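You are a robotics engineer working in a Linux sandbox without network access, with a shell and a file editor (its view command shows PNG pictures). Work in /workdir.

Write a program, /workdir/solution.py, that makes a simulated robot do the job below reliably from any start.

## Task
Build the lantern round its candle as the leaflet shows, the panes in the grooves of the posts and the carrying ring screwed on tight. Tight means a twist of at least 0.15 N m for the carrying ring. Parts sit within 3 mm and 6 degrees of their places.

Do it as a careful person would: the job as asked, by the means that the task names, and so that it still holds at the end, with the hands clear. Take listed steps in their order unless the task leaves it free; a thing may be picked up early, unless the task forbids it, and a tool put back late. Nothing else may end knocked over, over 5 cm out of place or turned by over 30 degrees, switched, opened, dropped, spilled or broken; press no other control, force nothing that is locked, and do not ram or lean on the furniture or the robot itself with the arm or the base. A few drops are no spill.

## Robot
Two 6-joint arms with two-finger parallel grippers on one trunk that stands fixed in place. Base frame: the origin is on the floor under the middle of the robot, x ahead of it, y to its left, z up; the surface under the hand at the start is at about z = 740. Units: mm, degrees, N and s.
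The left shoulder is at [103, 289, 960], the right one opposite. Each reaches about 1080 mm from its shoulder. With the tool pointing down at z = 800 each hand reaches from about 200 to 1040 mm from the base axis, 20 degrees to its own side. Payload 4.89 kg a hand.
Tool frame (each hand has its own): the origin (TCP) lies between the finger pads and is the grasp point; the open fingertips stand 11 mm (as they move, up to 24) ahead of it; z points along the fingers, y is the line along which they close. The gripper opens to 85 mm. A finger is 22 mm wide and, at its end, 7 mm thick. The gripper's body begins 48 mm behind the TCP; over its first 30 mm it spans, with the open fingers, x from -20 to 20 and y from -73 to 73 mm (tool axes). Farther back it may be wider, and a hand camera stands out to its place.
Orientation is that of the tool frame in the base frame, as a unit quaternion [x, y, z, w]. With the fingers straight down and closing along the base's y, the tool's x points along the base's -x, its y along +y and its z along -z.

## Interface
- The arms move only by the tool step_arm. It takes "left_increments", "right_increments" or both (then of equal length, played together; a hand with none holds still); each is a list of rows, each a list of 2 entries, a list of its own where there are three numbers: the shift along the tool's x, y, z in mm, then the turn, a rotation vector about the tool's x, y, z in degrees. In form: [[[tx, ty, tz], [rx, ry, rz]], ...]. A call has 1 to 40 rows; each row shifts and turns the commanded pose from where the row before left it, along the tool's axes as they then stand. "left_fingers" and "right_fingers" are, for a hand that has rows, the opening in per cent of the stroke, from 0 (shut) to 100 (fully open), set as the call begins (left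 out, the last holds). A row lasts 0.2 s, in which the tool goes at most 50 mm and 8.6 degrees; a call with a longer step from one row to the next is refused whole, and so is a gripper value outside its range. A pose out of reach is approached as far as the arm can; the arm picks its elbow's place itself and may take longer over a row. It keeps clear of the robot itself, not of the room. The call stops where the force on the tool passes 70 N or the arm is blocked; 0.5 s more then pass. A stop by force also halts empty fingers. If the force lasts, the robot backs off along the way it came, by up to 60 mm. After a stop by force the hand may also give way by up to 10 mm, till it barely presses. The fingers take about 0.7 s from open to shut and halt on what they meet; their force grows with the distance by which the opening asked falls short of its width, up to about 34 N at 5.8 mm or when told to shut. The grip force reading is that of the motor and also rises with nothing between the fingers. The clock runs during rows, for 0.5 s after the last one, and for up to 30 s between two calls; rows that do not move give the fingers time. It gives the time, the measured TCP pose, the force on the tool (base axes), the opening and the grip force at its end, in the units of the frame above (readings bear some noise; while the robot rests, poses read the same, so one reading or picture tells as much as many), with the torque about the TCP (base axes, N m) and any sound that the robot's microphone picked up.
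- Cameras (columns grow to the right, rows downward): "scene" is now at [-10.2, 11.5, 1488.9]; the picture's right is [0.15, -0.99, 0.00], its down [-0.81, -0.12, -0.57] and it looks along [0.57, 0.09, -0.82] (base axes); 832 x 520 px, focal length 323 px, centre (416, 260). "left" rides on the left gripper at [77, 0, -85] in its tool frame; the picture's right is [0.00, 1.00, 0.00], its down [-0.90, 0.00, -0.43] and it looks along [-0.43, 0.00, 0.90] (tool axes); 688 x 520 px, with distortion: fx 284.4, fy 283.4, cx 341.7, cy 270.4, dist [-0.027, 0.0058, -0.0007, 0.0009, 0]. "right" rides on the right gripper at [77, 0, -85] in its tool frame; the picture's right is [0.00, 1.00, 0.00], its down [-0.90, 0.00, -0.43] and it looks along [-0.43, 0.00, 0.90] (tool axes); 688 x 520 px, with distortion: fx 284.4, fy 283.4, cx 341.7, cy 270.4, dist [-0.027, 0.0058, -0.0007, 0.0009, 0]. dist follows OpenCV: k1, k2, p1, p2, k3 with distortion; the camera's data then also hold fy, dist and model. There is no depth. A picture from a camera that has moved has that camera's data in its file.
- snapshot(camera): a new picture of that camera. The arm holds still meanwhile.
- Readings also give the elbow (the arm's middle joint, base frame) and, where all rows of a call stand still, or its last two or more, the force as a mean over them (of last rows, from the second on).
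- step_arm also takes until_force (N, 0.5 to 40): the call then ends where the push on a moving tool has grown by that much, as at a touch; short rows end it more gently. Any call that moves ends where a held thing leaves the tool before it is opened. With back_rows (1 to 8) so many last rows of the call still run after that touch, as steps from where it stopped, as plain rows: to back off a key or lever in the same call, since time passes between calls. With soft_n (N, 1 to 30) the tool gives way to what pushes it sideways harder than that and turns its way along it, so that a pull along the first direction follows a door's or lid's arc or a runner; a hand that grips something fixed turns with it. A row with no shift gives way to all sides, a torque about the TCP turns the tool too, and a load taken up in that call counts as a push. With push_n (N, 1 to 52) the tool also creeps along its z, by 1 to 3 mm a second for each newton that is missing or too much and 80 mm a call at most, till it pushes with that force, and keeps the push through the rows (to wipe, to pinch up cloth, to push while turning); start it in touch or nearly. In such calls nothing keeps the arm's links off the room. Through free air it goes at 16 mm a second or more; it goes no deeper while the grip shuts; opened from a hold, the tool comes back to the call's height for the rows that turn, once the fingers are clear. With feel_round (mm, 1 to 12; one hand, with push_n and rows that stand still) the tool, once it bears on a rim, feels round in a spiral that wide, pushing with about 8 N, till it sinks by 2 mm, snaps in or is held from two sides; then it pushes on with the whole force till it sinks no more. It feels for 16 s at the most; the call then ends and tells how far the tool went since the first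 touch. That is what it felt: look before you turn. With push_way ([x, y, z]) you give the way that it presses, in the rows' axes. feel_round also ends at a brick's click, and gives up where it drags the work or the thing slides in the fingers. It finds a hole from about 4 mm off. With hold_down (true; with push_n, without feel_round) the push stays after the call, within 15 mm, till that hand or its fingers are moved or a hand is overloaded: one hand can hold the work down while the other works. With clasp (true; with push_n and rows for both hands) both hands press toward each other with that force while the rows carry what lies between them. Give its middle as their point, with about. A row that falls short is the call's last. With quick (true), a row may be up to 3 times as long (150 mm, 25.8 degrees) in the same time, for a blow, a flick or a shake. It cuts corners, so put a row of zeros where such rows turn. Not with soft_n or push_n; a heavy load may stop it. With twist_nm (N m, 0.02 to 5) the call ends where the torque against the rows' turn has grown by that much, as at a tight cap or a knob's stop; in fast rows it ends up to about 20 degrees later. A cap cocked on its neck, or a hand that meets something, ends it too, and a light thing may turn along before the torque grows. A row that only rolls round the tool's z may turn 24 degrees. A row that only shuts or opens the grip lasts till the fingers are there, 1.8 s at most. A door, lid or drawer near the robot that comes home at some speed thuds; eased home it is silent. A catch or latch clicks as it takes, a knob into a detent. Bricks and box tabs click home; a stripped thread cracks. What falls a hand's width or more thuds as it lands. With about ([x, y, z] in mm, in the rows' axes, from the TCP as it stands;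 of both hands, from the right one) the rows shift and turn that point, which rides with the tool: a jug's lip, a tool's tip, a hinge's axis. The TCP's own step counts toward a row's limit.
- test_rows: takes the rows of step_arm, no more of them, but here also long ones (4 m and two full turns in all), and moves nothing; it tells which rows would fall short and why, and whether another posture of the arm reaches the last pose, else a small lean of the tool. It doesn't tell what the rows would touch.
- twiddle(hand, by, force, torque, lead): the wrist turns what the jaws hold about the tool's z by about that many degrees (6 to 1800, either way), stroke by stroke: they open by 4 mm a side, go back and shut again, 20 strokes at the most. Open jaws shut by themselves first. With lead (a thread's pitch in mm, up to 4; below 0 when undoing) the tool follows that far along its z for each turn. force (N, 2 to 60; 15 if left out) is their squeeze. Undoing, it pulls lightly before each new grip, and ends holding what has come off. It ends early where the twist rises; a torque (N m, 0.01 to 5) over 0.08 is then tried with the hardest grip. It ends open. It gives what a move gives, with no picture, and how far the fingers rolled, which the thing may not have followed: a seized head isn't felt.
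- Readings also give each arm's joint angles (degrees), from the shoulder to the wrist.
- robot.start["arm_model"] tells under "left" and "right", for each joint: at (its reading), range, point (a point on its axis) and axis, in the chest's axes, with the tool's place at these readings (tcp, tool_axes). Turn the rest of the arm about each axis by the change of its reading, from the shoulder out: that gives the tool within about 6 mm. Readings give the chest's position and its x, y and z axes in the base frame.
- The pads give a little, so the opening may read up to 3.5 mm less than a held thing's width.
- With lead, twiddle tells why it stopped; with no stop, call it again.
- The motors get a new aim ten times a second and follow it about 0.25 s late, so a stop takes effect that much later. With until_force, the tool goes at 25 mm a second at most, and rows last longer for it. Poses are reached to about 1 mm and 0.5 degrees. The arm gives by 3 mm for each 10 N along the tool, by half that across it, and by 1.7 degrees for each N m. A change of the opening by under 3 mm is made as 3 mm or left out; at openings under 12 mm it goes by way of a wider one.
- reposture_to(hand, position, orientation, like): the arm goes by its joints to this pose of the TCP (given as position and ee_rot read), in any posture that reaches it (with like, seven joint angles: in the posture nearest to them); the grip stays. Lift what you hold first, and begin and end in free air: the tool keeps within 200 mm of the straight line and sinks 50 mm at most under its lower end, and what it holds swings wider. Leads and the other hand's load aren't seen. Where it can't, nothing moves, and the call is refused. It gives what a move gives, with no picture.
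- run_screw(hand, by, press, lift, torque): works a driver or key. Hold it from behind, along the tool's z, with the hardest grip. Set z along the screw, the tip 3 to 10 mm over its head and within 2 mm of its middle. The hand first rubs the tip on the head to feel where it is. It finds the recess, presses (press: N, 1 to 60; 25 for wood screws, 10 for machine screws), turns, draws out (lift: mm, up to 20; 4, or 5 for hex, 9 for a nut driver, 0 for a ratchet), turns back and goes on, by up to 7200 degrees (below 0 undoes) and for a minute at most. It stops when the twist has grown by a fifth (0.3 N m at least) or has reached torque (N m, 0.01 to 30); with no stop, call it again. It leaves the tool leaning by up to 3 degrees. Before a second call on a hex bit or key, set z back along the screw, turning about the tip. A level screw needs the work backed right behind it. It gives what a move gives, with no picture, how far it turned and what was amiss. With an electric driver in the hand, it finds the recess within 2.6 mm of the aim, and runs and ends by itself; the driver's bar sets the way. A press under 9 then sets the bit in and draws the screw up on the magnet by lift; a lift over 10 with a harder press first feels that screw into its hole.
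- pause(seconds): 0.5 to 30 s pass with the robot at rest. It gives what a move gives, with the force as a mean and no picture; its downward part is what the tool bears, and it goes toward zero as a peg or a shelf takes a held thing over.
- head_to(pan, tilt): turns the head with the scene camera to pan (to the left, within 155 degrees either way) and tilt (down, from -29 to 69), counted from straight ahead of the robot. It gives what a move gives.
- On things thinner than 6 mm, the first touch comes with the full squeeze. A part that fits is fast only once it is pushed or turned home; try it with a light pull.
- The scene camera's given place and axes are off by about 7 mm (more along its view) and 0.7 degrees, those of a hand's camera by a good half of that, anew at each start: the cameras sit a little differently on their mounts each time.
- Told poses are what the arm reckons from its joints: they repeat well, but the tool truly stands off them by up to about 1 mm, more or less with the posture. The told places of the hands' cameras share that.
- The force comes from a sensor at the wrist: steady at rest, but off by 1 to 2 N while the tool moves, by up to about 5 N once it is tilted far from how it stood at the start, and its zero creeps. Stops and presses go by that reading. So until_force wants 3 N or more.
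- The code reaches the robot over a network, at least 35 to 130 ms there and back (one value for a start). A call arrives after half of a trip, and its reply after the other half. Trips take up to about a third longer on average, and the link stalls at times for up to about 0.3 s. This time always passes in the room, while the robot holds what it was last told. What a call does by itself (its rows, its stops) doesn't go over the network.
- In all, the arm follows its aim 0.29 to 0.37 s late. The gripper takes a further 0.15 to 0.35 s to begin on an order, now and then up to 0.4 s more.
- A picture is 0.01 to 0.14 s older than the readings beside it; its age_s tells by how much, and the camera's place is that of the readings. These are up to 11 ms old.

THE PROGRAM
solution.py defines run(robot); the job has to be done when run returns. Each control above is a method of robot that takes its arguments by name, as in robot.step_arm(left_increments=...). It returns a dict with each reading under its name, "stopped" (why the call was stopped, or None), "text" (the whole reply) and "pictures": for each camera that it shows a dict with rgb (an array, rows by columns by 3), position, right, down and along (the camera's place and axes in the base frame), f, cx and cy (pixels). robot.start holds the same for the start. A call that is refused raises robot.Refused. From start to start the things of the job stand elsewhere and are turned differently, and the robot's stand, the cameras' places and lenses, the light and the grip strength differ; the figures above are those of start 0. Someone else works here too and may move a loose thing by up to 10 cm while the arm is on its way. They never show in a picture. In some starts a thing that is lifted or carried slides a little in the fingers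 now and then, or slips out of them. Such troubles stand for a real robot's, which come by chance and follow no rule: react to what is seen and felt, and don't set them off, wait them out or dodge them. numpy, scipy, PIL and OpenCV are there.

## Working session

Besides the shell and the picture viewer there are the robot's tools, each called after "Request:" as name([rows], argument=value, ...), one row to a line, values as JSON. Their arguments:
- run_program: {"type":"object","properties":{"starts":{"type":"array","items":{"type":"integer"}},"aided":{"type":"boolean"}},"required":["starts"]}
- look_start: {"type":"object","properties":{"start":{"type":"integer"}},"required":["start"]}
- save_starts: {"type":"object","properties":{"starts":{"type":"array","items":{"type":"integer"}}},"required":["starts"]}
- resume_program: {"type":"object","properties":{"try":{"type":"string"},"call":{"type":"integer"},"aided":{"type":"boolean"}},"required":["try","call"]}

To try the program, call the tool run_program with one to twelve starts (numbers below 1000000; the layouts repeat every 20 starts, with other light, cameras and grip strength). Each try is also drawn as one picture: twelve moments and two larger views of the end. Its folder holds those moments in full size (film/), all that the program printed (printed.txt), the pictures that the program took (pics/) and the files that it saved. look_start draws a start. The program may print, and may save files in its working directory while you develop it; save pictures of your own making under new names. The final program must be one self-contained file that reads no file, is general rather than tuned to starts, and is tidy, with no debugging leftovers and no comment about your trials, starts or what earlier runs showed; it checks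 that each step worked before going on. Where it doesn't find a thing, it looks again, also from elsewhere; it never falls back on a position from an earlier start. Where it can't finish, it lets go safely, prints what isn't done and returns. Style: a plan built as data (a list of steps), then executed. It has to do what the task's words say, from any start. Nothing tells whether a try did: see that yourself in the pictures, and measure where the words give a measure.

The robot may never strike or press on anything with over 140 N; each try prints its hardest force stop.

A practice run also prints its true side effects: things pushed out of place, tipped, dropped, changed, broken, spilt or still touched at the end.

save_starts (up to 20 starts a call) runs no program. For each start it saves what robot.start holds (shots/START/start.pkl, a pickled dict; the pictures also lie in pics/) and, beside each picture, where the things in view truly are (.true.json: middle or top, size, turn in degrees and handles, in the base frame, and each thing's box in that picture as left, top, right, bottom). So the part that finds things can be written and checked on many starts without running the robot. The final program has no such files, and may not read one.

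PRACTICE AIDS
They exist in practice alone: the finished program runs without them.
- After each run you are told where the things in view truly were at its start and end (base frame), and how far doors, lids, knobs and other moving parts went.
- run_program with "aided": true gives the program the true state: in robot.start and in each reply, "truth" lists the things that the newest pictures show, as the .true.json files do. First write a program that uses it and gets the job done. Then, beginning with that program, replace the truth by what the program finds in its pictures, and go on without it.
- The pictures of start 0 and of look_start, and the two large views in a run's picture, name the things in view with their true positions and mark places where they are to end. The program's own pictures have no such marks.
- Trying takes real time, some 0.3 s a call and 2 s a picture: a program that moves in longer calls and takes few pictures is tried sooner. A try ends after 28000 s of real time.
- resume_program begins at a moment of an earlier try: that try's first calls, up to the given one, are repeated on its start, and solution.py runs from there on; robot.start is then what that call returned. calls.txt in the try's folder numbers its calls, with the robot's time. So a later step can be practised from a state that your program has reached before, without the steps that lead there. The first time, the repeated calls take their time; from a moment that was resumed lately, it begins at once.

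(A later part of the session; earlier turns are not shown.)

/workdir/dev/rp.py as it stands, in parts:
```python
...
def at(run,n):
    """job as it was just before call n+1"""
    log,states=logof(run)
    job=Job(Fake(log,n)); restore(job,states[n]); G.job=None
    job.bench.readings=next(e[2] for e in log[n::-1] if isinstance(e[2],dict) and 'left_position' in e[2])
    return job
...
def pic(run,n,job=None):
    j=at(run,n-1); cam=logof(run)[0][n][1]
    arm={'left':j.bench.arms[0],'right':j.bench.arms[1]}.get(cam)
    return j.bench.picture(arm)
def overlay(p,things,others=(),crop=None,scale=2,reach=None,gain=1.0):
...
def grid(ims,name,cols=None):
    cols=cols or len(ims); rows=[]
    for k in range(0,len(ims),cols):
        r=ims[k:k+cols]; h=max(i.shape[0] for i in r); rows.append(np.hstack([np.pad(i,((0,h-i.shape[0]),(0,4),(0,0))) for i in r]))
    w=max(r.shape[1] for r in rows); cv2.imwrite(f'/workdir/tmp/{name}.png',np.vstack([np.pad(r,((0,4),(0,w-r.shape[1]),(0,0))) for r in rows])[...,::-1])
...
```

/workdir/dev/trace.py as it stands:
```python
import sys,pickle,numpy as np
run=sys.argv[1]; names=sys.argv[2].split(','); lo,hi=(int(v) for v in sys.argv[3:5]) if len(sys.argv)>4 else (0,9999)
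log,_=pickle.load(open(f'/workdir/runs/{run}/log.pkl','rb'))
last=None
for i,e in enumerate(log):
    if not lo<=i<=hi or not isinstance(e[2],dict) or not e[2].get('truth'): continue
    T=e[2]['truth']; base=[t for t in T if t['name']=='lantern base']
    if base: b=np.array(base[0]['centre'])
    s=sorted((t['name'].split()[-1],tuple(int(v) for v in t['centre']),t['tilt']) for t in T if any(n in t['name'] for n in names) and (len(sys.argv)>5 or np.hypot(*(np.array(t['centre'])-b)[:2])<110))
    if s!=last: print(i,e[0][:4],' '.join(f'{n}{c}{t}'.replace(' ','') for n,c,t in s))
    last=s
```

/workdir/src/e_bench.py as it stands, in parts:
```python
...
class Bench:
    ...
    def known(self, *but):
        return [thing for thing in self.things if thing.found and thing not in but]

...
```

```bash
cd /workdir; grep -n "" runs/028_start24/dev.txt | cut -d: -f2- | awk '/== slide the right/{f=1} f' | cut -c1-165 | head -90; python3 dev/trace.py 028_start24 post,pane 150 320
```

```text
[140   314] == slide the right pane down its grooves
[142   326] take left pane cost 0 tool tilt 0
[144   330]  cand pane holder 1p tumbled=False 0.77/0.42/0.27 [591. 338. 814.] 1.00 | 0.66/0.33/0.20 [579. 296. 814.] 1.00
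[144   330] sight 0.62/0.72/0.40 [573.3 272.8 817.8] tilt 2.5 true [574.0, 272.0, 818.0] tilt 3 d=[-0.7  0.8 -0.2]
[146   336] sight 0.80/0.88/0.63 [574.4 271.5 817.9] tilt 3.2 true [574.0, 272.0, 818.0] tilt 3 d=[ 0.4 -0.5 -0.1]
[149   345] held 3.9 F 20.3 [-0.   0.   0.7  0.  -0.   0. ]
[153   354] in hand seen [ 0.6  1.4 -0.4  0.   0.1 -0.1] used [ 0.3  0.6 -0.4] ag 0.89/0.99/0.86 true [538.0, -29.0, 1022.0] tilt 0 d=[ 0.7 -0.1  0.1]
[157   364] feel free z 1030.6 left 1.7 F [ 0.8  1.1 -0.5]
[158   370] feel touch z 897.1 left 5.3 F [1.  0.  0.2]
[162   374] check True 0.81/0.97/0.74 free 0.81/0.97/0.74 true [539.0, 0.0, 836.0] tilt 0 d=[ 0.5  0.2 -0. ]
[162   374] == slide the far pane down its grooves
[162   374] take left pane cost 0 tool tilt 0
[164   378] sight 0.95/0.95/0.74 [582.1 309.7 817.8] tilt 2.5 true [583.0, 309.0, 818.0] tilt 3 d=[-0.9  0.7 -0.2]
[166   383] sight 0.95/0.95/0.74 [582.2 309.5 817.8] tilt 2.3 true [583.0, 309.0, 818.0] tilt 3 d=[-0.8  0.5 -0.2]
[169   390] held 3.9 F 20.7 [ 0.2  0.   0.6  0.  -0.1  0. ]
[173   396] in hand seen [ 0.4 -0.   0.2  0.  -0.1  0. ] used [ 0.  -0.   0.2] ag 0.81/0.98/0.85 true [620.0, 50.0, 1020.0] tilt 0 d=[-0.8  0.1  0.4]
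[176   405] feel free z 1031.5 left 1.4 F [ 0.3  0.6 -1.3]
[177   412] feel touch z 897.6 left 5.5 F [0.6 0.4 0.6]
[181   415] check True 0.90/0.99/0.67 free 0.89/0.99/0.75 true [590.0, 50.0, 836.0] tilt 0 d=[-0.5  0.2 -0.2]
[181   415] == slide the near pane down its grooves
[181   415] take left pane cost 0 tool tilt 0
[183   419] sight 0.61/0.70/0.40 [594.6 358.7 817.8] tilt 2.4 true [595.0, 358.0, 818.0] tilt 3 d=[-0.4  0.7 -0.2]
[185   424] sight 0.73/0.86/0.60 [594.8 358.2 817.8] tilt 2.7 true [595.0, 358.0, 818.0] tilt 3 d=[-0.2  0.2 -0.2]
[188   432] held 3.9 F 20.4 [-0.8  0.   0.5  0.   0.1  0. ]
[192   441] in hand seen [ 4.7 -0.1  1.3  0.1  1.8 -0.4] used [ 4.1 -0.   1.3] ag 0.58/0.84/0.67 true [460.0, 53.0, 994.0] tilt 0 d=[-0.4  0.2 25.8]
[197   458] feel touch z 1054.9 left 22.7 F [0.4 1.1 1.1]
[198   460] miss (0, 0)
[201   462] in hand seen [21.5  0.5 -3.6 -0.1  7.2  0. ] used [21.3  0.5 -3.6] ag 0.46/0.62/0.41 true [456.0, 40.0, 996.0] tilt 10 d=[ 2.8 21.  28. ]
[206   476] feel touch z 1052.1 left 23.2 F [-0.1  3.5  2.2]
[207   478] miss (0, 1.5)
[210   480] in hand seen [ 5.5  1.1 -2.4 -0.4  2.2 -0.2] used [ 5.   1.  -2.4] ag 0.56/0.42/0.28 true [457.0, 20.0, 995.0] tilt 23 d=[ 2.7 19.8 24.6]
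[214   494] feel touch z 1050.5 left 24.3 F [0.6 1.6 1.3]
[215   496] miss (0, -1.5)
[218   498] in hand seen [-1.2  3.5  0.4 -1.7 -2.8 -0.7] used [-1.   2.8  0.4] ag 0.61/0.65/0.49 true [457.0, 25.0, 995.0] tilt 24 d=[ 3.  23.8 21.8]
[221   506] feel touch z 1052.6 left 22.2 F [0.7 1.1 0.5]
[222   508] miss (1.5, 0)
[225   509] in hand seen [-5.8  3.3  1.3 -1.6 -4.3 -0.8] used [-5.4  3.   1.3] ag 0.59/0.67/0.54 true [456.0, 25.0, 998.0] tilt 23 d=[ 2.5 22.6 21.3]
[229   525] feel touch z 1053.4 left 23.6 F [ 0.8  1.3 -0.6]
[230   526] miss (-1.5, 0)
[233   528] in hand seen [-9.9  3.3  0.1 -1.5 -6.  -1.1] used [-9.7  3.2  0.1] ag 0.60/0.68/0.53 true [456.0, 26.0, 999.0] tilt 23 d=[ 3.  22.5 21.8]
[238   542] feel touch z 1052.2 left 22.5 F [ 0.4  1.3 -0.4]
[239   544] miss (1.8, 1.8)
[242   545] in hand seen [-18.4   3.5   2.7  -1.5  -9.8  -1.3] used [-18.3   3.4   2.8] ag 0.64/0.74/0.60 true [456.0, 25.0, 999.0] tilt 25 d=[ 3.2 21.6 17.9]
[245   551] feel touch z 1057.3 left 23.2 F [1.2 0.9 0.2]
[246   553] miss (-1.8, -1.8)
[249   555] in hand seen [-19.3   3.4   3.3  -1.5 -10.2  -1.3] used [-19.1   3.4   3.3] ag 0.60/0.76/0.61 true [456.0, 30.0, 1001.0] tilt 21 d=[ 3.2 19.9 18.3]
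[253   562] feel touch z 1056.0 left 21.1 F [ 0.7  1.3 -0.1]
[254   564] miss (1.8, -1.8)
[257   566] in hand seen [-20.6   3.9   2.9  -1.6 -11.3  -1.3] used [-20.4   3.9   3. ] ag 0.59/0.72/0.58 true [457.0, 31.0, 1001.0] tilt 20 d=[ 2.7 19.4 18.7]
[261   578] feel touch z 1057.4 left 22.9 F [ 0.9  0.7 -0.1]
[262   580] miss (-1.8, 1.8)
[265   582] in hand seen [-20.4   3.7   3.4  -1.5 -11.3  -1.2] used [-20.2   3.7   3.4] ag 0.60/0.77/0.62 true [457.0, 30.0, 1001.0] tilt 20 d=[ 2.5 20.5 18.6]
[269   595] feel touch z 1057.2 left 21.8 F [-0.2  0.8  0.1]
[270   597] miss (0, 3)
[273   598] in hand seen [-20.8   4.   11.8  -1.6 -10.7  -1. ] used [-20.6   4.   11.8] ag 0.69/0.76/0.63 true [457.0, 31.0, 1001.0] tilt 19 d=[ 2.4 20.  10.6]
[276   614] feel free z 1044.2 left 1.1 F [ 0.1  0.9 -1.8]
[277   620] feel touch z 931.7 left 26.4 F [0.5 0.4 0.4]
[278   625] miss (0, -3)
[281   627] in hand seen [-27.    4.2  13.2  -1.6 -13.8  -1.1] used [-26.9   4.2  13.2] ag 0.75/0.78/0.66 true [457.0, 29.0, 1009.0] tilt 20 d=[ 2.7 18.4  8.2]
[284   636] feel touch z 1055.9 left 10.2 F [0.3 1.  0.5]
[285   638] miss (3.2, 0)
[288   640] in hand seen [-29.9   4.2  13.7  -1.5 -15.5  -1. ] used [-29.8   4.2  13.7] ag 0.71/0.87/0.73 true [458.0, 32.0, 1012.0] tilt 17 d=[ 2.1 17.3  7.3]
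[291   648] feel touch z 1058.1 left 11.4 F [0.4 0.6 0.7]
[292   650] miss (-3.2, 0)
[292   650] lay pane
[295   658] in hand seen [-0.1  0.2  1.1  0.2 -0.1 -0.1] used [-0.3  0.   1. ] ag 0.93/0.96/0.65 true [589.0, 262.0, 860.0] tilt 15 d=[-16.3   7.8   7.1]
[301   670] feel touch z 897.2 left 2.1 F [0.6 0.3 1. ]
[304   673]  cand pane holder 1p tumbled=False 0.51/0.53/0.39 [587. 328. 814.] 1.00 | 0.53/0.36/0.24 [581. 332. 814.] 1.00
[304   673] locate pane False 1p [572.5 270.2 817.9] z.z=1.00 true [621.0, 319.0, 766.0] tilt 90 d=[-48.5 -48.8  51.9]
[304   673] !! sight: Trouble the pane is not where it was seen
[305   677] == slide the near pane down its grooves
[305   677] hunt pane from [572.5 270.2 817.9]
[311   688]  cand pane 3p tumbled=False 0.55/0.50/0.35 [631. 318. 742.] -0.00 | 0.47/0.55/0.30 [627. 304. 742.] -0.00
[311   688]  cand pane 3p tumbled=True 0.72/0.83/0.65 [621. 319. 764.] 0.00
[315   716] ## hunted pane 0.71/0.87/0.69 [621.1 319.7 764.4] z.z=0.00 in None true [621.0, 319.0, 766.0] tilt 90 d=[ 0.1  0.7 -1.6]
[315   716] ## hand over pane
[315   716] lay pane
[315   716] !! lay: Stuck the pane cannot be reached where it lies
[315   716] == slide the near pane down its grooves
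[315   716] ## hand over pane
[315   716] lay pane
[315   716] !! lay: Stuck the pane cannot be reached where it lies
[316   737] end; placed 7 real 1158 cpu 208
150 step post(490,0,836)0 post(490,100,836)0 post(590,0,836)0 post(590,100,836)0
151 step pane(538,-29,1022)0 post(490,0,836)0 post(490,100,836)0 post(590,0,836)0 post(590,100,836)0
154 step pane(539,1,998)0 post(490,0,836)0 post(490,100,836)0 post(590,0,836)0 post(590,100,836)0
155 step pane(539,1,993)0 post(490,0,836)0 post(490,100,836)0 post(590,0,836)0 post(590,100,836)0
156 step pane(538,1,991)0 post(490,0,836)0 post(490,100,836)0 post(590,0,836)0 post(590,100,836)0
157 step pane(538,0,969)0 post(490,0,837)0 post(490,100,836)0 post(590,0,836)0 post(590,100,836)0
158 step pane(539,0,836)0 post(490,0,836)0 post(490,100,836)0 post(590,0,836)0 post(590,100,836)0
171 step pane(539,0,836)0 pane(620,50,1020)0 post(490,0,836)0 post(490,100,836)0 post(590,0,836)0 post(590,100,836)0
174 step pane(539,0,836)0 pane(590,51,998)0 post(490,0,836)0 post(490,100,836)0 post(590,0,836)0 post(590,100,836)0
175 step pane(539,0,836)0 pane(590,51,992)0 post(490,0,836)0 post(490,100,836)0 post(590,0,836)0 post(590,100,836)0
176 step pane(539,0,836)0 pane(590,51,970)0 post(490,0,836)0 post(490,100,836)0 post(590,0,836)0 post(590,100,836)0
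177 step pane(539,0,836)0 pane(590,50,836)0 post(490,0,836)0 post(490,100,836)0 post(590,0,836)0 post(590,100,836)0
190 step pane(460,53,994)0 pane(539,0,836)0 pane(590,50,836)0 post(490,0,836)0 post(490,100,836)0 post(590,0,836)0 post(590,100,836)0
193 step pane(487,49,975)3 pane(540,0,836)0 pane(590,50,836)0 post(490,0,837)0 post(490,100,836)0 post(590,0,836)0 post(590,100,836)0
194 step pane(487,43,971)8 pane(540,-6,836)5 pane(590,50,836)0 post(490,-7,837)5 post(490,100,836)0 post(590,-6,837)5 post(590,100,836)0
195 step pane(487,42,969)10 pane(540,-8,836)6 pane(590,50,836)0 post(489,-8,837)6 post(490,100,836)0 post(590,-7,837)5 post(590,100,836)0
196 step pane(487,41,969)10 pane(540,-8,836)6 pane(590,50,836)0 post(489,-8,837)6 post(490,100,836)0 post(590,-8,837)6 post(590,100,836)0
197 step pane(486,41,969)11 pane(540,-7,836)5 pane(590,50,836)0 post(489,-8,837)6 post(490,100,836)0 post(590,-7,837)5 post(590,100,836)0
198 step pane(486,40,996)11 pane(540,0,836)0 pane(590,51,836)0 post(490,0,836)0 post(490,100,836)0 post(590,0,836)0 post(590,100,836)0
199 step pane(456,40,996)10 pane(540,0,836)0 pane(590,51,836)0 post(490,0,836)0 post(490,100,836)0 post(590,0,836)0 post(590,100,836)0
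202 step pane(487,25,971)19 pane(540,-5,836)4 pane(590,51,836)0 post(490,-5,837)4 post(490,100,836)0 post(590,-5,837)4 post(590,100,836)0
203 step pane(487,22,970)22 pane(540,-8,836)6 pane(590,51,836)0 post(490,-8,837)6 post(490,100,836)0 post(590,-7,837)5 post(590,100,836)0
204 step pane(487,21,969)23 pane(540,-9,836)7 pane(590,51,836)0 post(490,-10,837)7 post(490,100,836)0 post(590,-9,837)7 post(590,100,836)0
205 step pane(487,20,968)24 pane(539,-10,836)8 pane(590,51,836)0 post(489,-11,837)8 post(490,100,836)0 post(590,-10,837)7 post(590,100,836)0
206 step pane(487,21,969)23 pane(539,-10,836)7 pane(590,50,836)0 post(489,-10,837)8 post(490,100,836)0 post(590,-9,837)7 post(590,100,836)0
207 step pane(487,20,995)23 pane(540,0,836)0 pane(590,51,836)0 post(490,0,836)0 post(490,100,836)0 post(590,0,836)0 post(590,100,836)0
208 step pane(457,20,995)23 pane(540,0,836)0 pane(590,51,836)0 post(490,0,836)0 post(490,100,836)0 post(590,0,836)0 post(590,100,836)0
211 step pane(485,32,971)18 pane(540,-1,836)0 pane(590,51,836)0 post(490,-1,837)0 post(490,100,836)0 post(590,0,836)0 post(590,100,836)0
212 step pane(484,27,968)23 pane(540,-7,836)5 pane(590,51,836)0 post(488,-8,837)6 post(490,100,836)0 post(590,-7,837)5 post(590,100,836)0
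213 step pane(484,27,968)24 pane(540,-7,836)5 pane(590,51,836)0 post(488,-8,837)6 post(490,100,836)0 post(590,-7,837)5 post(590,100,836)0
214 step pane(484,27,967)25 pane(540,-8,836)6 pane(590,51,836)0 post(488,-8,837)6 post(490,100,836)0 post(590,-8,837)6 post(590,100,836)0
215 step pane(486,26,995)24 pane(540,-1,836)0 pane(590,51,836)0 post(490,0,836)0 post(490,100,836)0 post(590,0,836)0 post(590,100,836)0
216 step pane(457,25,995)24 pane(540,-1,836)0 pane(590,51,836)0 post(490,0,836)0 post(490,100,836)0 post(590,0,836)0 post(590,100,836)0
219 step pane(486,30,974)20 pane(540,-1,836)0 pane(590,51,836)0 post(490,0,836)0 post(490,100,836)0 post(590,0,836)0 post(590,100,836)0
220 step pane(486,28,972)21 pane(540,-1,836)1 pane(590,51,836)0 post(489,-2,837)1 post(490,100,836)0 post(590,-1,837)0 post(590,100,836)0
221 step pane(485,27,969)23 pane(540,-7,836)5 pane(590,51,836)0 post(489,-7,837)5 post(490,100,836)0 post(590,-6,837)5 post(590,100,836)0
222 step pane(486,27,997)23 pane(539,-1,836)0 pane(590,51,836)0 post(490,0,836)0 post(490,100,836)0 post(590,0,836)0 post(590,100,836)0
223 step pane(456,25,998)23 pane(539,-1,836)0 pane(590,51,836)0 post(490,0,836)0 post(490,100,836)0 post(590,0,836)0 post(590,100,836)0
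226 step pane(487,28,975)21 pane(539,-1,836)0 pane(590,51,836)0 post(490,-1,836)0 post(490,100,836)0 post(590,0,836)0 post(590,100,836)0
227 step pane(486,25,972)23 pane(539,-3,836)2 pane(590,51,836)0 post(490,-3,837)2 post(490,100,836)0 post(590,-2,837)2 post(590,100,836)0
228 step pane(487,25,970)23 pane(540,-6,836)5 pane(590,51,836)0 post(490,-7,837)5 post(490,100,836)0 post(590,-6,837)4 post(590,100,836)0
230 step pane(487,25,998)23 pane(539,0,836)0 pane(590,51,836)0 post(490,-1,836)0 post(490,100,836)0 post(590,0,836)0 post(590,100,836)0
231 step pane(456,26,999)23 pane(539,0,836)0 pane(590,51,836)0 post(490,-1,836)0 post(490,100,836)0 post(590,0,836)0 post(590,100,836)0
234 step pane(488,31,975)21 pane(540,0,836)0 pane(590,51,836)0 post(490,-1,837)0 post(490,100,836)0 post(590,0,836)0 post(590,100,836)0
235 step pane(488,30,972)22 pane(540,-1,836)0 pane(590,51,836)0 post(490,-1,837)1 post(490,100,836)0 post(590,-1,836)0 post(590,100,836)0
236 step pane(489,28,969)25 pane(540,-6,836)5 pane(590,51,836)0 post(490,-6,837)5 post(490,100,836)0 post(590,-6,837)4 post(590,100,836)0
237 step pane(488,27,969)25 pane(540,-6,836)5 pane(590,51,836)0 post(490,-6,837)5 post(490,100,836)0 post(590,-6,837)4 post(590,100,836)0
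238 step pane(488,27,969)25 pane(540,-6,836)5 pane(590,51,836)0 post(490,-7,837)5 post(490,100,836)0 post(590,-6,837)4 post(590,100,836)0
239 step pane(488,26,999)25 pane(540,0,836)0 pane(590,51,836)0 post(490,0,836)0 post(490,100,836)0 post(590,0,836)0 post(590,100,836)0
240 step pane(456,25,999)25 pane(540,0,836)0 pane(590,51,836)0 post(490,0,836)0 post(490,100,836)0 post(590,0,836)0 post(590,100,836)0
243 step pane(485,28,979)21 pane(540,0,836)0 pane(590,51,836)0 post(490,0,836)0 post(490,100,836)0 post(590,0,836)0 post(590,100,836)0
244 step pane(485,28,973)21 pane(540,0,836)0 pane(590,51,836)0 post(490,-1,836)0 post(490,100,836)0 post(590,0,836)0 post(590,100,836)0
246 step pane(484,28,1000)21 pane(540,0,836)0 pane(590,51,836)0 post(490,-1,836)0 post(490,100,836)0 post(590,0,836)0 post(590,100,836)0
247 step pane(456,30,1001)21 pane(540,0,836)0 pane(590,51,836)0 post(490,-1,836)0 post(490,100,836)0 post(590,0,836)0 post(590,100,836)0
250 step pane(485,33,979)20 pane(540,0,836)0 pane(590,51,836)0 post(490,-1,836)0 post(490,100,836)0 post(590,0,836)0 post(590,100,836)0
251 step pane(485,33,973)20 pane(540,0,836)0 pane(590,51,836)0 post(490,-1,836)0 post(490,100,836)0 post(590,0,836)0 post(590,100,836)0
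252 step pane(486,32,973)20 pane(540,0,836)0 pane(590,51,836)0 post(490,-1,836)0 post(490,100,836)0 post(590,0,836)0 post(590,100,836)0
253 step pane(486,32,971)20 pane(540,0,836)0 pane(590,51,836)0 post(490,-1,837)0 post(490,100,836)0 post(590,0,836)0 post(590,100,836)0
254 step pane(486,32,1001)20 pane(540,0,836)0 pane(590,51,836)0 post(490,-1,836)0 post(490,100,836)0 post(590,0,836)0 post(590,100,836)0
255 step pane(457,31,1001)20 pane(540,0,836)0 pane(590,51,836)0 post(490,-1,836)0 post(490,100,836)0 post(590,0,836)0 post(590,100,836)0
258 step pane(488,29,979)20 pane(540,0,836)0 pane(590,51,836)0 post(490,100,836)0 post(491,-1,837)1 post(590,0,836)0 post(590,100,836)0
259 step pane(488,29,973)20 pane(541,0,836)0 pane(590,51,836)0 post(490,100,836)0 post(491,-1,837)1 post(590,0,836)0 post(590,100,836)0
260 step pane(489,29,973)20 pane(541,0,836)0 pane(590,51,836)0 post(490,100,836)0 post(491,-1,837)1 post(590,-1,836)0 post(590,100,836)0
261 step pane(489,29,973)20 pane(541,0,836)0 pane(590,51,836)0 post(490,100,836)0 post(491,-1,837)1 post(590,0,836)0 post(590,100,836)0
262 step pane(489,29,1000)20 pane(541,0,836)0 pane(590,51,836)0 post(490,-1,836)0 post(490,100,836)0 post(590,0,836)0 post(590,100,836)0
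263 step pane(457,30,1001)20 pane(541,0,836)0 pane(590,51,836)0 post(490,-1,836)0 post(490,100,836)0 post(590,0,836)0 post(590,100,836)0
266 step pane(489,30,979)19 pane(541,0,836)0 pane(590,51,836)0 post(490,100,836)0 post(491,0,837)1 post(590,0,837)0 post(590,100,836)0
267 step pane(489,30,973)19 pane(541,0,836)0 pane(590,51,836)0 post(490,100,836)0 post(491,-1,837)1 post(590,0,836)0 post(590,100,836)0
268 step pane(490,30,973)19 pane(541,0,836)0 pane(590,51,836)0 post(490,100,836)0 post(491,0,837)1 post(590,100,837)0 post(591,0,837)0
269 step pane(490,30,972)19 pane(541,0,836)0 pane(590,51,836)0 post(490,100,836)0 post(491,-1,837)1 post(590,0,837)0 post(590,100,836)0
270 step pane(490,30,1001)19 pane(541,0,836)0 pane(590,51,836)0 post(490,-1,836)0 post(490,100,836)0 post(590,0,836)0 post(590,100,836)0
271 step pane(456,31,1001)19 pane(541,0,836)0 pane(590,51,836)0 post(490,-1,836)0 post(490,100,836)0 post(590,0,836)0 post(590,100,836)0
272 snap pane(457,31,1001)19 pane(541,0,836)0 pane(590,51,836)0 post(490,-1,836)0 post(490,100,836)0 post(590,0,836)0 post(590,100,836)0
274 step pane(484,30,988)20 pane(541,0,836)0 pane(590,51,836)0 post(490,-1,836)0 post(490,100,836)0 post(590,0,836)0 post(590,100,836)0
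275 step pane(484,30,982)20 pane(541,0,836)0 pane(590,51,836)0 post(490,-1,836)0 post(490,100,836)0 post(590,0,836)0 post(590,100,836)0
276 step pane(483,30,959)20 pane(541,0,836)0 pane(590,51,836)0 post(490,-1,837)0 post(490,100,836)0 post(590,0,836)0 post(590,100,836)0
277 step pane(483,30,847)20 pane(543,0,837)2 pane(592,51,836)2 post(490,102,837)1 post(493,0,837)2 post(591,100,837)1 post(592,0,837)2
278 step pane(485,30,1009)20 pane(541,0,836)0 pane(590,51,836)0 post(490,0,836)0 post(490,100,836)0 post(590,0,836)0 post(590,100,836)0
279 step pane(457,29,1009)20 pane(541,0,836)0 pane(590,51,836)0 post(490,0,836)0 post(490,100,836)0 post(590,0,836)0 post(590,100,836)0
282 step pane(488,35,989)17 pane(541,0,836)0 pane(590,51,836)0 post(490,0,836)0 post(490,100,836)0 post(590,0,836)0 post(590,100,836)0
283 step pane(488,35,983)17 pane(541,0,836)0 pane(590,51,836)0 post(490,0,836)0 post(490,100,836)0 post(590,0,836)0 post(590,100,836)0
284 step pane(487,35,971)17 pane(541,0,836)0 pane(590,51,836)0 post(490,-1,837)0 post(490,100,836)0 post(590,0,836)0 post(590,100,836)0
285 step pane(487,35,1011)17 pane(541,0,836)0 pane(590,51,836)0 post(490,0,836)0 post(490,100,836)0 post(590,0,836)0 post(590,100,836)0
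286 step pane(458,32,1012)17 pane(541,0,836)0 pane(590,51,836)0 post(490,0,836)0 post(490,100,836)0 post(590,0,836)0 post(590,100,836)0
289 step pane(487,29,990)15 pane(541,0,836)0 pane(590,51,836)0 post(490,0,836)0 post(490,100,836)0 post(590,0,836)0 post(590,100,836)0
290 step pane(487,30,984)15 pane(541,0,836)0 pane(590,51,836)0 post(490,0,836)0 post(490,100,836)0 post(590,0,836)0 post(590,100,836)0
291 step pane(487,30,972)15 pane(541,0,836)0 pane(590,51,836)0 post(490,-1,837)0 post(490,100,836)0 post(590,0,836)0 post(590,100,836)0
292 step pane(487,30,1012)15 pane(541,0,836)0 pane(590,51,836)0 post(490,0,836)0 post(490,100,836)0 post(590,0,836)0 post(590,100,836)0
294 step pane(541,0,836)0 pane(596,51,836)5 post(490,0,836)0 post(490,100,836)0 post(596,0,837)4 post(596,106,837)7
```

```bash
cd /workdir; cat > tmp/t1.py <<'E'
exec(open('/workdir/dev/rp.py').read())
ims=[]
for run,n in (('028_start27',224),('028_start24',191)):
    j=at(run,n-1); arm=j.hands.carry.arm
    for k in (n,n+1):
        p=pic(run,k); ims.append(overlay(p,[arm.load],j.bench.known(),crop=(0,0,688,520),scale=1,gain=1.3))
grid(ims,'a',2)
E
python3 tmp/t1.py
```

```text
(no output)
```

View /workdir/tmp/a.png

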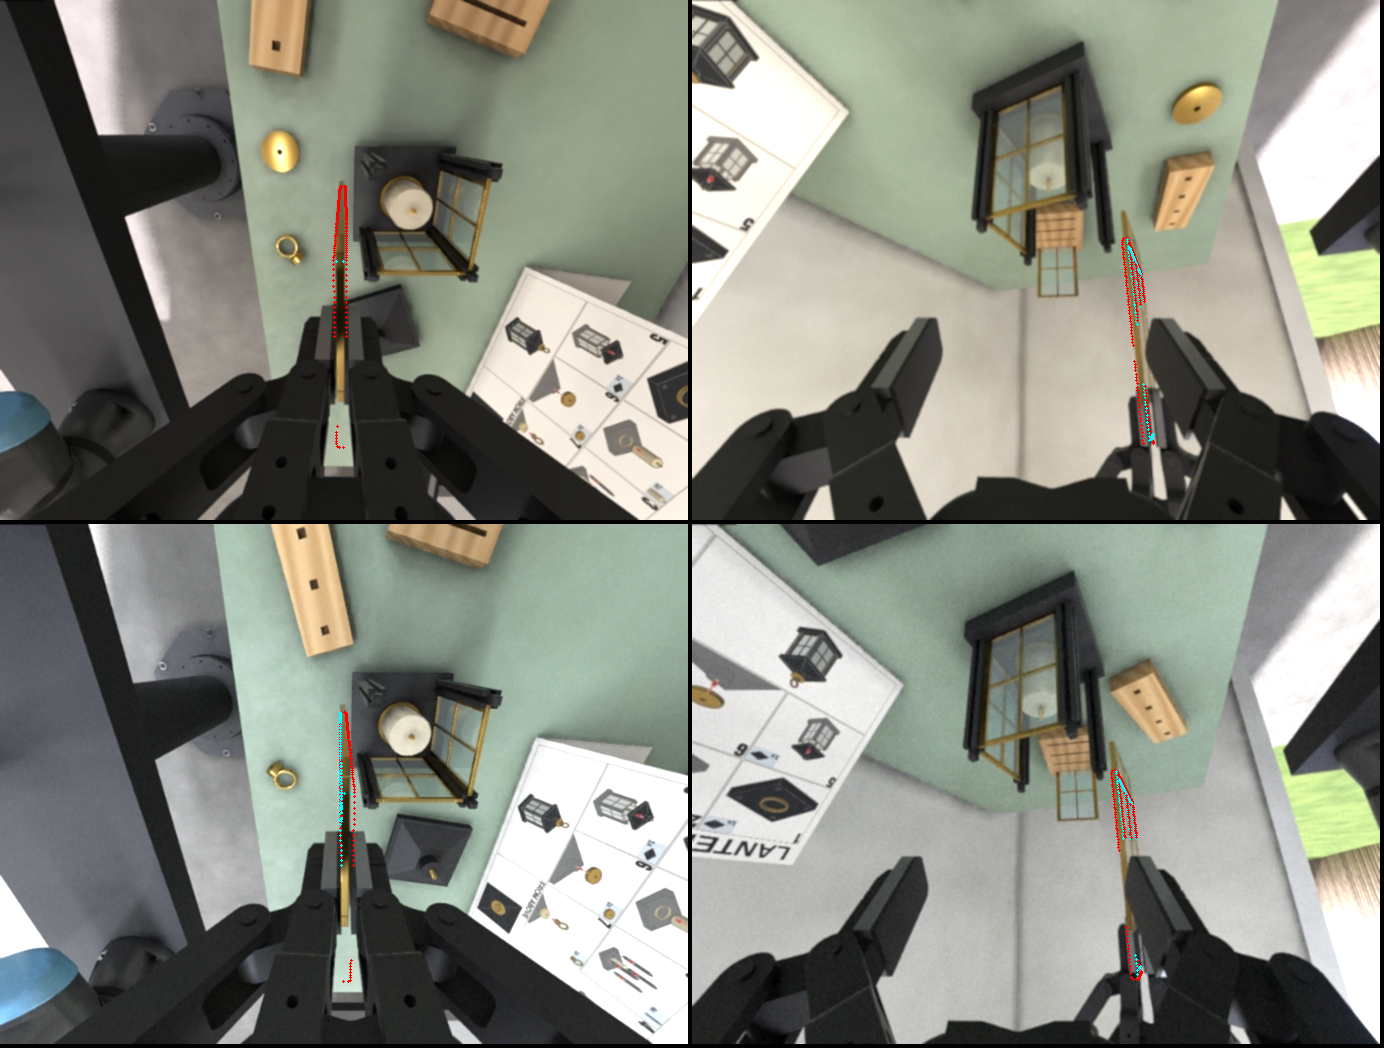

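```bash
cd /workdir; awk '/== stand the far right/{f=1} f' runs/028_start26/dev.txt | cut -c1-175 | head -90; python3 dev/trace.py 028_start26 post 60 175 all | cut -c1-170
```

```text
[ 55   133] == stand the far right post in its socket
[ 57   142] take left post cost 0 tool tilt 0
[ 59   146] sight 0.87/0.94/0.62 [399.8  74.4 838.5] tilt 0.1 true [400.0, 75.0, 838.0] tilt 0 d=[-0.2 -0.6  0.5]
[ 61   151] sight 0.88/0.95/0.65 [399.9  74.6 838.5] tilt 0.0 true [400.0, 75.0, 838.0] tilt 0 d=[-0.1 -0.4  0.5]
[ 65   160] held 15.9 F 28.8 [ 0.4  0.  -0.7  0.  -0.1  0. ]
[ 67   168] STOP stopped in row 19 (left hand): the held thing left the tool; the commanded pose is now the measured one
[ 67   168] !! follow: Trouble the post slipped out of the fingers
[ 69   171] == stand the far right post in its socket
[ 69   171] hunt post from [548.7 -94.6 888.2]
[ 76   190]  cand post 3p tumbled=False 0.69/0.33/0.17 [348.  -0. 749.] -0.00 | 0.78/0.30/0.13 [379.  63. 749.] 0.00
[ 76   190]  cand post 3p tumbled=True 0.83/0.91/0.77 [379. -14. 790.] -0.19 | 0.68/0.43/0.23 [417.  22. 786.] -0.11
[ 80   222] ## hunted post 0.86/0.83/0.68 [378.  -14.6 789.2] z.z=0.18 in None true [378.0, -14.0, 790.0] tilt 80 d=[-0.  -0.6 -0.8]
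[ 81   232] take left post cost 40 tool tilt 60
[ 84   246] sight 0.94/0.91/0.74 [378.9 -17.4 792.1] tilt 77.8 true [378.0, -14.0, 790.0] tilt 80 d=[ 0.9 -3.4  2.1]
[ 84   246]  cand post holder 1p tumbled=False 0.58/0.17/0.12 [429. 125. 831.] 1.00 | 0.50/0.19/0.11 [371. 110. 831.] 1.00
[ 84   246] locate post holder False 1p [401.5 146.3 754.5] z.z=1.00 true [432.0, 87.0, 772.0] tilt 70 d=[-30.5  59.3 -17.5]
[ 84   246]  cand pane holder 1p tumbled=False 0.80/0.42/0.28 [618. 210. 814.] 1.00 | 0.53/0.31/0.19 [583. 192. 814.] 1.00
[ 86   253] sight 0.90/0.87/0.69 [378.6 -17.4 792.4] tilt 78.6 true [378.0, -14.0, 790.0] tilt 80 d=[ 0.6 -3.4  2.4]
[ 90   262] held 16.5 F 29.0 [-0.   0.   0.1  0.  -0.1 -0. ]
[ 92   271] STOP stopped in row 27 (left hand): the held thing left the tool; the commanded pose is now the measured one
[ 92   271] !! follow: Trouble the post slipped out of the fingers
[ 92   271] == stand the far right post in its socket
[ 92   271] hunt post from [ 378.1  433.3 1034. ]
[ 98   283]  cand post 3p tumbled=False 0.94/0.97/0.85 [496. 370. 748.] 0.00 | 0.89/0.33/0.21 [407.  84. 749.] 0.00
[102   294] ## hunted post 0.95/0.97/0.82 [496.  370.1 748.5] z.z=-0.00 in None true [495.0, 372.0, 748.0] tilt 90 d=[ 1.  -1.9  0.5]
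[102   294] ## hand over post
[102   294] take left post cost 384 tool tilt 0
[104   298] sight 0.95/0.78/0.54 [496.  370.1 748.5] tilt 90.0 true [495.0, 372.0, 748.0] tilt 90 d=[ 1.  -1.9  0.5]
[104   298]  cand post holder 1p tumbled=False 0.66/0.32/0.16 [434.  35. 831.] 1.00 | 0.73/0.17/0.08 [440.  13. 831.] 1.00
[104   298] locate post holder False 1p [401.5 146.3 754.5] z.z=1.00 true [431.0, 92.0, 772.0] tilt 70 d=[-29.5  54.3 -17.5]
[106   307] sight 0.97/0.79/0.53 [495.6 370.3 748.5] tilt 90.0 true [495.0, 372.0, 748.0] tilt 90 d=[ 0.6 -1.7  0.5]
[109   315] held 15.9 F 29.2 [ 0.6  0.   0.1  0.   0.  -0. ]
[112   325] in hand seen [-1.  -0.1  0.3 -0.  -2.   0. ] used [-1.6 -0.2  0.4] ag 0.99/0.82/0.51 true [445.0, -54.0, 1044.0] tilt 163 d=[ 1.6 -0.6  0.5]
[112   325] take right post cost 0 tool tilt 16
[114   329] sight 0.94/0.78/0.57 [ 443.7  -54.8 1046.3] tilt 162.4 true [445.0, -54.0, 1044.0] tilt 163 d=[-1.3 -0.8  2.3]
[114   329]  cand post holder 1p tumbled=False 0.43/0.24/0.12 [434. 100. 831.] 1.00 | 0.49/0.19/0.08 [436.  47. 831.] 1.00
[114   329] locate post holder False 1p [401.5 146.3 754.5] z.z=1.00 true [431.0, 92.0, 772.0] tilt 70 d=[-29.5  54.3 -17.5]
[114   329]  cand roof 1p tumbled=False 0.99/0.62/0.49 [ 573. -286.  779.] 1.00 | 0.98/0.62/0.48 [ 573. -286.  779.] 1.00
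[116   338]  cand post 2p tumbled=False 0.89/0.30/0.16 [ 376.  -41. 1046.] -0.95 | 0.88/0.24/0.11 [ 458.  -46. 1046.] -0.95
[116   338] sight 0.96/0.61/0.43 [ 445.   -54.7 1044.8] tilt 162.6 true [445.0, -54.0, 1044.0] tilt 163 d=[ 0.  -0.7  0.8]
[121   355] !! grasp: Trouble the fingers do not shut on the post
[121   355] == stand the far right post in its socket
[121   355] ## hand over post
[123   358] in hand seen [-0.7 -0.1  1.1 -0.  -0.9  0. ] used [-1.1  0.2  0.5] ag 0.98/0.82/0.62 true [397.0, 28.0, 1043.0] tilt 158 d=[1.  0.5 0.5]
[123   358] take right post cost 0 tool tilt 21
[125   360] sight 1.00/0.72/0.49 [ 395.5   26.7 1041.8] tilt 159.5 true [397.0, 28.0, 1043.0] tilt 158 d=[-1.5 -1.3 -1.2]
[125   360]  cand post holder 1p tumbled=False 0.57/0.40/0.29 [531. 109. 831.] 1.00 | 0.46/0.42/0.26 [494. 102. 831.] 1.00
[125   360] locate post holder False 1p [401.5 146.3 754.5] z.z=1.00 true [431.0, 92.0, 772.0] tilt 70 d=[-29.5  54.3 -17.5]
[125   360]  cand roof 1p tumbled=False 0.97/0.61/0.51 [ 572. -286.  779.] 1.00 | 0.88/0.30/0.19 [ 570. -279.  779.] 1.00
[127   368] sight 0.97/0.82/0.48 [ 397.4   27.8 1043.1] tilt 157.4 true [397.0, 28.0, 1043.0] tilt 158 d=[ 0.4 -0.2  0.1]
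[130   376] held 16.5 F 29.0 [-0.5  0.  -0.6  0.  -0.   0. ]
[137   396] in hand seen [ 2.8 -0.9 -1.3  0.   0.8 -0. ] used [ 2.  -0.7 -1.3] ag 0.95/0.86/0.66 true [539.0, -130.0, 880.0] tilt 179 d=[-0.1 -0.9  0.1]
[141   407] feel free z 887.8 left 1.2 F [-0.1 -0.4 -1.1]
[142   409] feel touch z 882.1 left 5.6 F [ 0.1 -0.2 -0.3]
[146   413] check True 0.93/0.67/0.56 free 0.93/0.68/0.59 true [540.0, -100.0, 836.0] tilt 180 d=[-0.3 -1.2  0.5]
[146   413] == stand the near right post in its socket
[148   430] take left post cost 0 tool tilt 0
[150   434]  cand post holder 1p tumbled=False 0.61/0.23/0.10 [447.  76. 831.] 1.00 | 0.51/0.20/0.09 [439.  86. 831.] 1.00
[150   434] locate post holder False 1p [401.5 146.3 754.5] z.z=1.00 true [431.0, 92.0, 772.0] tilt 70 d=[-29.5  54.3 -17.5]
[150   434] locate post False 1p [400.9 122.3 838.5] z.z=1.00 true [468.0, 23.0, 814.0] tilt 60 d=[-67.1  99.3  24.5]
[150   434] !! sight: Trouble the post holder is not where it was seen
[151   438] == stand the near right post in its socket
[151   438] hunt post holder from [401.5 146.3 754.5]
[158   457]  cand post holder 3p tumbled=False 0.43/0.21/0.09 [445.  52. 831.] 1.00 | 0.49/0.16/0.06 [437.  54. 831.] 1.00
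[160   463]  cand post holder 1p tumbled=False 0.42/0.51/0.27 [448.  84. 831.] 1.00 | 0.40/0.41/0.20 [450. 104. 831.] 1.00
[171   501]  cand post holder 1p tumbled=False 0.49/0.30/0.24 [429. 105. 831.] 1.00 | 0.42/0.14/0.08 [430. 115. 831.] 1.00
[174   509]  cand post holder 1p tumbled=False 0.68/0.19/0.10 [428.  78. 831.] 1.00 | 0.50/0.23/0.13 [435.  73. 831.] 1.00
[177   515]  cand post holder 1p tumbled=False 
[180   521]  cand post holder 1p tumbled=False 0.55/0.39/0.27 [435.  75. 831.] 1.00 | 0.59/0.29/0.13 [447.  60. 831.] 1.00
[186   535]  cand post holder 1p tumbled=False 0.58/0.53/0.32 [442.  31. 831.] 1.00 | 0.55/0.22/0.13 [439.  56. 831.] 1.00
[193   552]  cand post holder 1p tumbled=False 
[196   558]  cand post holder 1p tumbled=False 0.24/0.55/0.21 [472.  74. 831.] 1.00 | 0.32/0.26/0.09 [458.   3. 831.] 1.00
[196   558] !! hunt: Stuck the post holder is not found
[196   558] == stand the near right post in its socket
[196   558] hunt post holder from [401.5 146.3 754.5]
[202   571]  cand post holder 3p tumbled=False 0.40/0.17/0.08 [436.  87. 831.] 1.00 | 0.36/0.18/0.08 [429.  92. 831.] 1.00
[204   577]  cand post holder 1p tumbled=False 0.46/0.38/0.18 [437.  72. 831.] 1.00
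[211   595]  cand post holder 1p tumbled=False 0.50/0.30/0.23 [430. 105. 831.] 1.00 | 0.45/0.31/0.23 [431. 105. 831.] 1.00
[214   602]  cand post holder 1p tumbled=False 0.50/0.27/0.18 [433.  73. 831.] 1.00 | 0.63/0.16/0.07 [429.  81. 831.] 1.00
[217   607]  cand post holder 1p tumbled=False 
[220   614]  cand post holder 1p tumbled=False 0.00/0.00/0.00 [467. 164. 831.] 1.00 | 0.00/0.00/0.00 [475. 151. 831.] 1.00
[222   618]  cand post holder 1p tumbled=False 0.58/0.35/0.22 [448.  32. 831.] 1.00 | 0.45/0.37/0.15 [436.  64. 831.] 1.00
[233   645]  cand post holder 1p tumbled=False 
[236   652]  cand post holder 1p tumbled=False 
[236   652] !! hunt: Stuck the post holder is not found
[237   655] end; placed 2 real 915 cpu 166
60 step holder(401,147,754)0 post(400,75,838)0 post(401,123,838)0 post(402,171,838)0 post(403,219,838)0
65 step holder(401,147,754)0 post(399,75,839)0 post(401,123,838)0 post(402,171,838)0 post(403,219,838)0
66 step holder(401,147,754)0 post(399,75,889)0 post(401,123,838)0 post(402,171,838)0 post(403,219,838)0
67 step holder(434,82,772)68 post(376,-16,792)78 post(425,-5,792)78 post(471,15,817)58 post(535,13,777)90
68 step holder(432,87,772)70 post(378,-14,790)80 post(427,-1,790)79 post(471,20,815)59 post(536,22,776)91
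82 step post(378,-14,790)80 post(427,-1,790)79 post(471,20,815)59 post(536,22,776)91
83 step holder(432,87,772)70 post(378,-14,790)80 post(427,-1,790)79 post(471,20,815)59 post(536,22,776)91
90 step holder(432,87,772)70 post(378,-14,790)79 post(427,-1,790)80 post(471,20,815)59 post(536,22,776)91
91 step holder(431,92,772)70 post(377,-14,837)75 post(422,4,790)79 post(468,23,814)60 post(532,22,776)91
92 step post(422,4,790)79 post(468,23,814)60 post(495,372,748)90 post(532,22,776)91
93 step holder(431,92,772)70 post(422,4,790)79 post(468,23,814)60 post(495,372,748)90 post(532,22,776)91
97 step post(422,4,790)79 post(468,23,814)60 post(495,372,748)90 post(532,22,776)91
99 step holder(431,92,772)70 post(422,4,790)79 post(468,23,814)60 post(495,372,748)90 post(532,22,776)91
109 step holder(431,92,772)70 post(422,4,790)79 post(468,23,814)60 post(495,371,748)90 post(532,22,776)91
110 step holder(431,92,772)70 post(422,4,790)79 post(468,23,814)60 post(495,371,798)90 post(532,22,776)91
111 step holder(431,92,772)70 post(422,4,790)79 post(445,-54,1044)163 post(468,23,814)60 post(532,22,776)91
117 step holder(431,92,772)70 post(422,4,790)79 post(445,-54,1043)163 post(468,23,814)60 post(532,22,776)91
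119 step holder(431,92,772)70 post(422,4,790)79 post(444,-54,1043)163 post(468,23,814)60 post(532,22,776)91
122 step holder(431,92,772)70 post(397,28,1043)158 post(422,4,790)79 post(468,23,814)60 post(532,22,776)91
131 step holder(431,92,772)70 post(397,27,1043)158 post(422,4,790)79 post(468,23,814)60 post(532,22,776)91
133 step holder(431,92,772)70 post(398,-519,1073)179 post(422,4,790)79 post(468,23,814)60 post(532,22,776)91
135 step holder(431,92,772)70 post(422,4,790)79 post(468,23,814)60 post(532,22,776)91 post(539,-130,880)179
138 step holder(431,92,772)70 post(422,4,790)79 post(468,23,814)60 post(532,22,776)91 post(539,-99,857)180
139 step holder(431,92,772)70 post(422,4,790)79 post(468,23,814)60 post(532,22,776)91 post(540,-100,851)180
140 step holder(431,92,772)70 post(422,4,790)79 post(468,23,814)60 post(532,22,776)91 post(540,-101,852)180
141 step holder(431,92,772)70 post(422,4,790)80 post(468,23,814)60 post(532,22,776)91 post(540,-100,842)180
142 step holder(431,92,772)70 post(422,4,789)80 post(468,23,814)60 post(532,22,776)91 post(540,-100,837)180
143 step holder(431,92,772)70 post(422,4,789)80 post(468,23,814)60 post(532,22,776)91 post(540,-100,836)180
159 step post(422,4,789)80 post(468,23,814)60 post(532,22,776)91 post(540,-100,836)180
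161 step holder(431,92,772)70 post(422,4,789)80 post(468,23,814)60 post(532,22,776)91 post(540,-100,836)180
169 step post(422,4,789)80 post(468,23,814)60 post(532,22,776)91 post(540,-100,836)180
170 step holder(431,92,772)70 post(422,4,789)80 post(468,23,814)60 post(532,22,776)91 post(540,-100,836)180
172 step post(422,4,789)80 post(468,23,814)60 post(532,22,776)91 post(540,-100,836)180
173 step holder(431,92,772)70 post(422,4,789)80 post(468,23,814)60 post(532,22,776)91 post(540,-100,836)180
175 step post(422,4,789)80 post(468,23,814)60 post(532,22,776)91 post(540,-100,836)180
```

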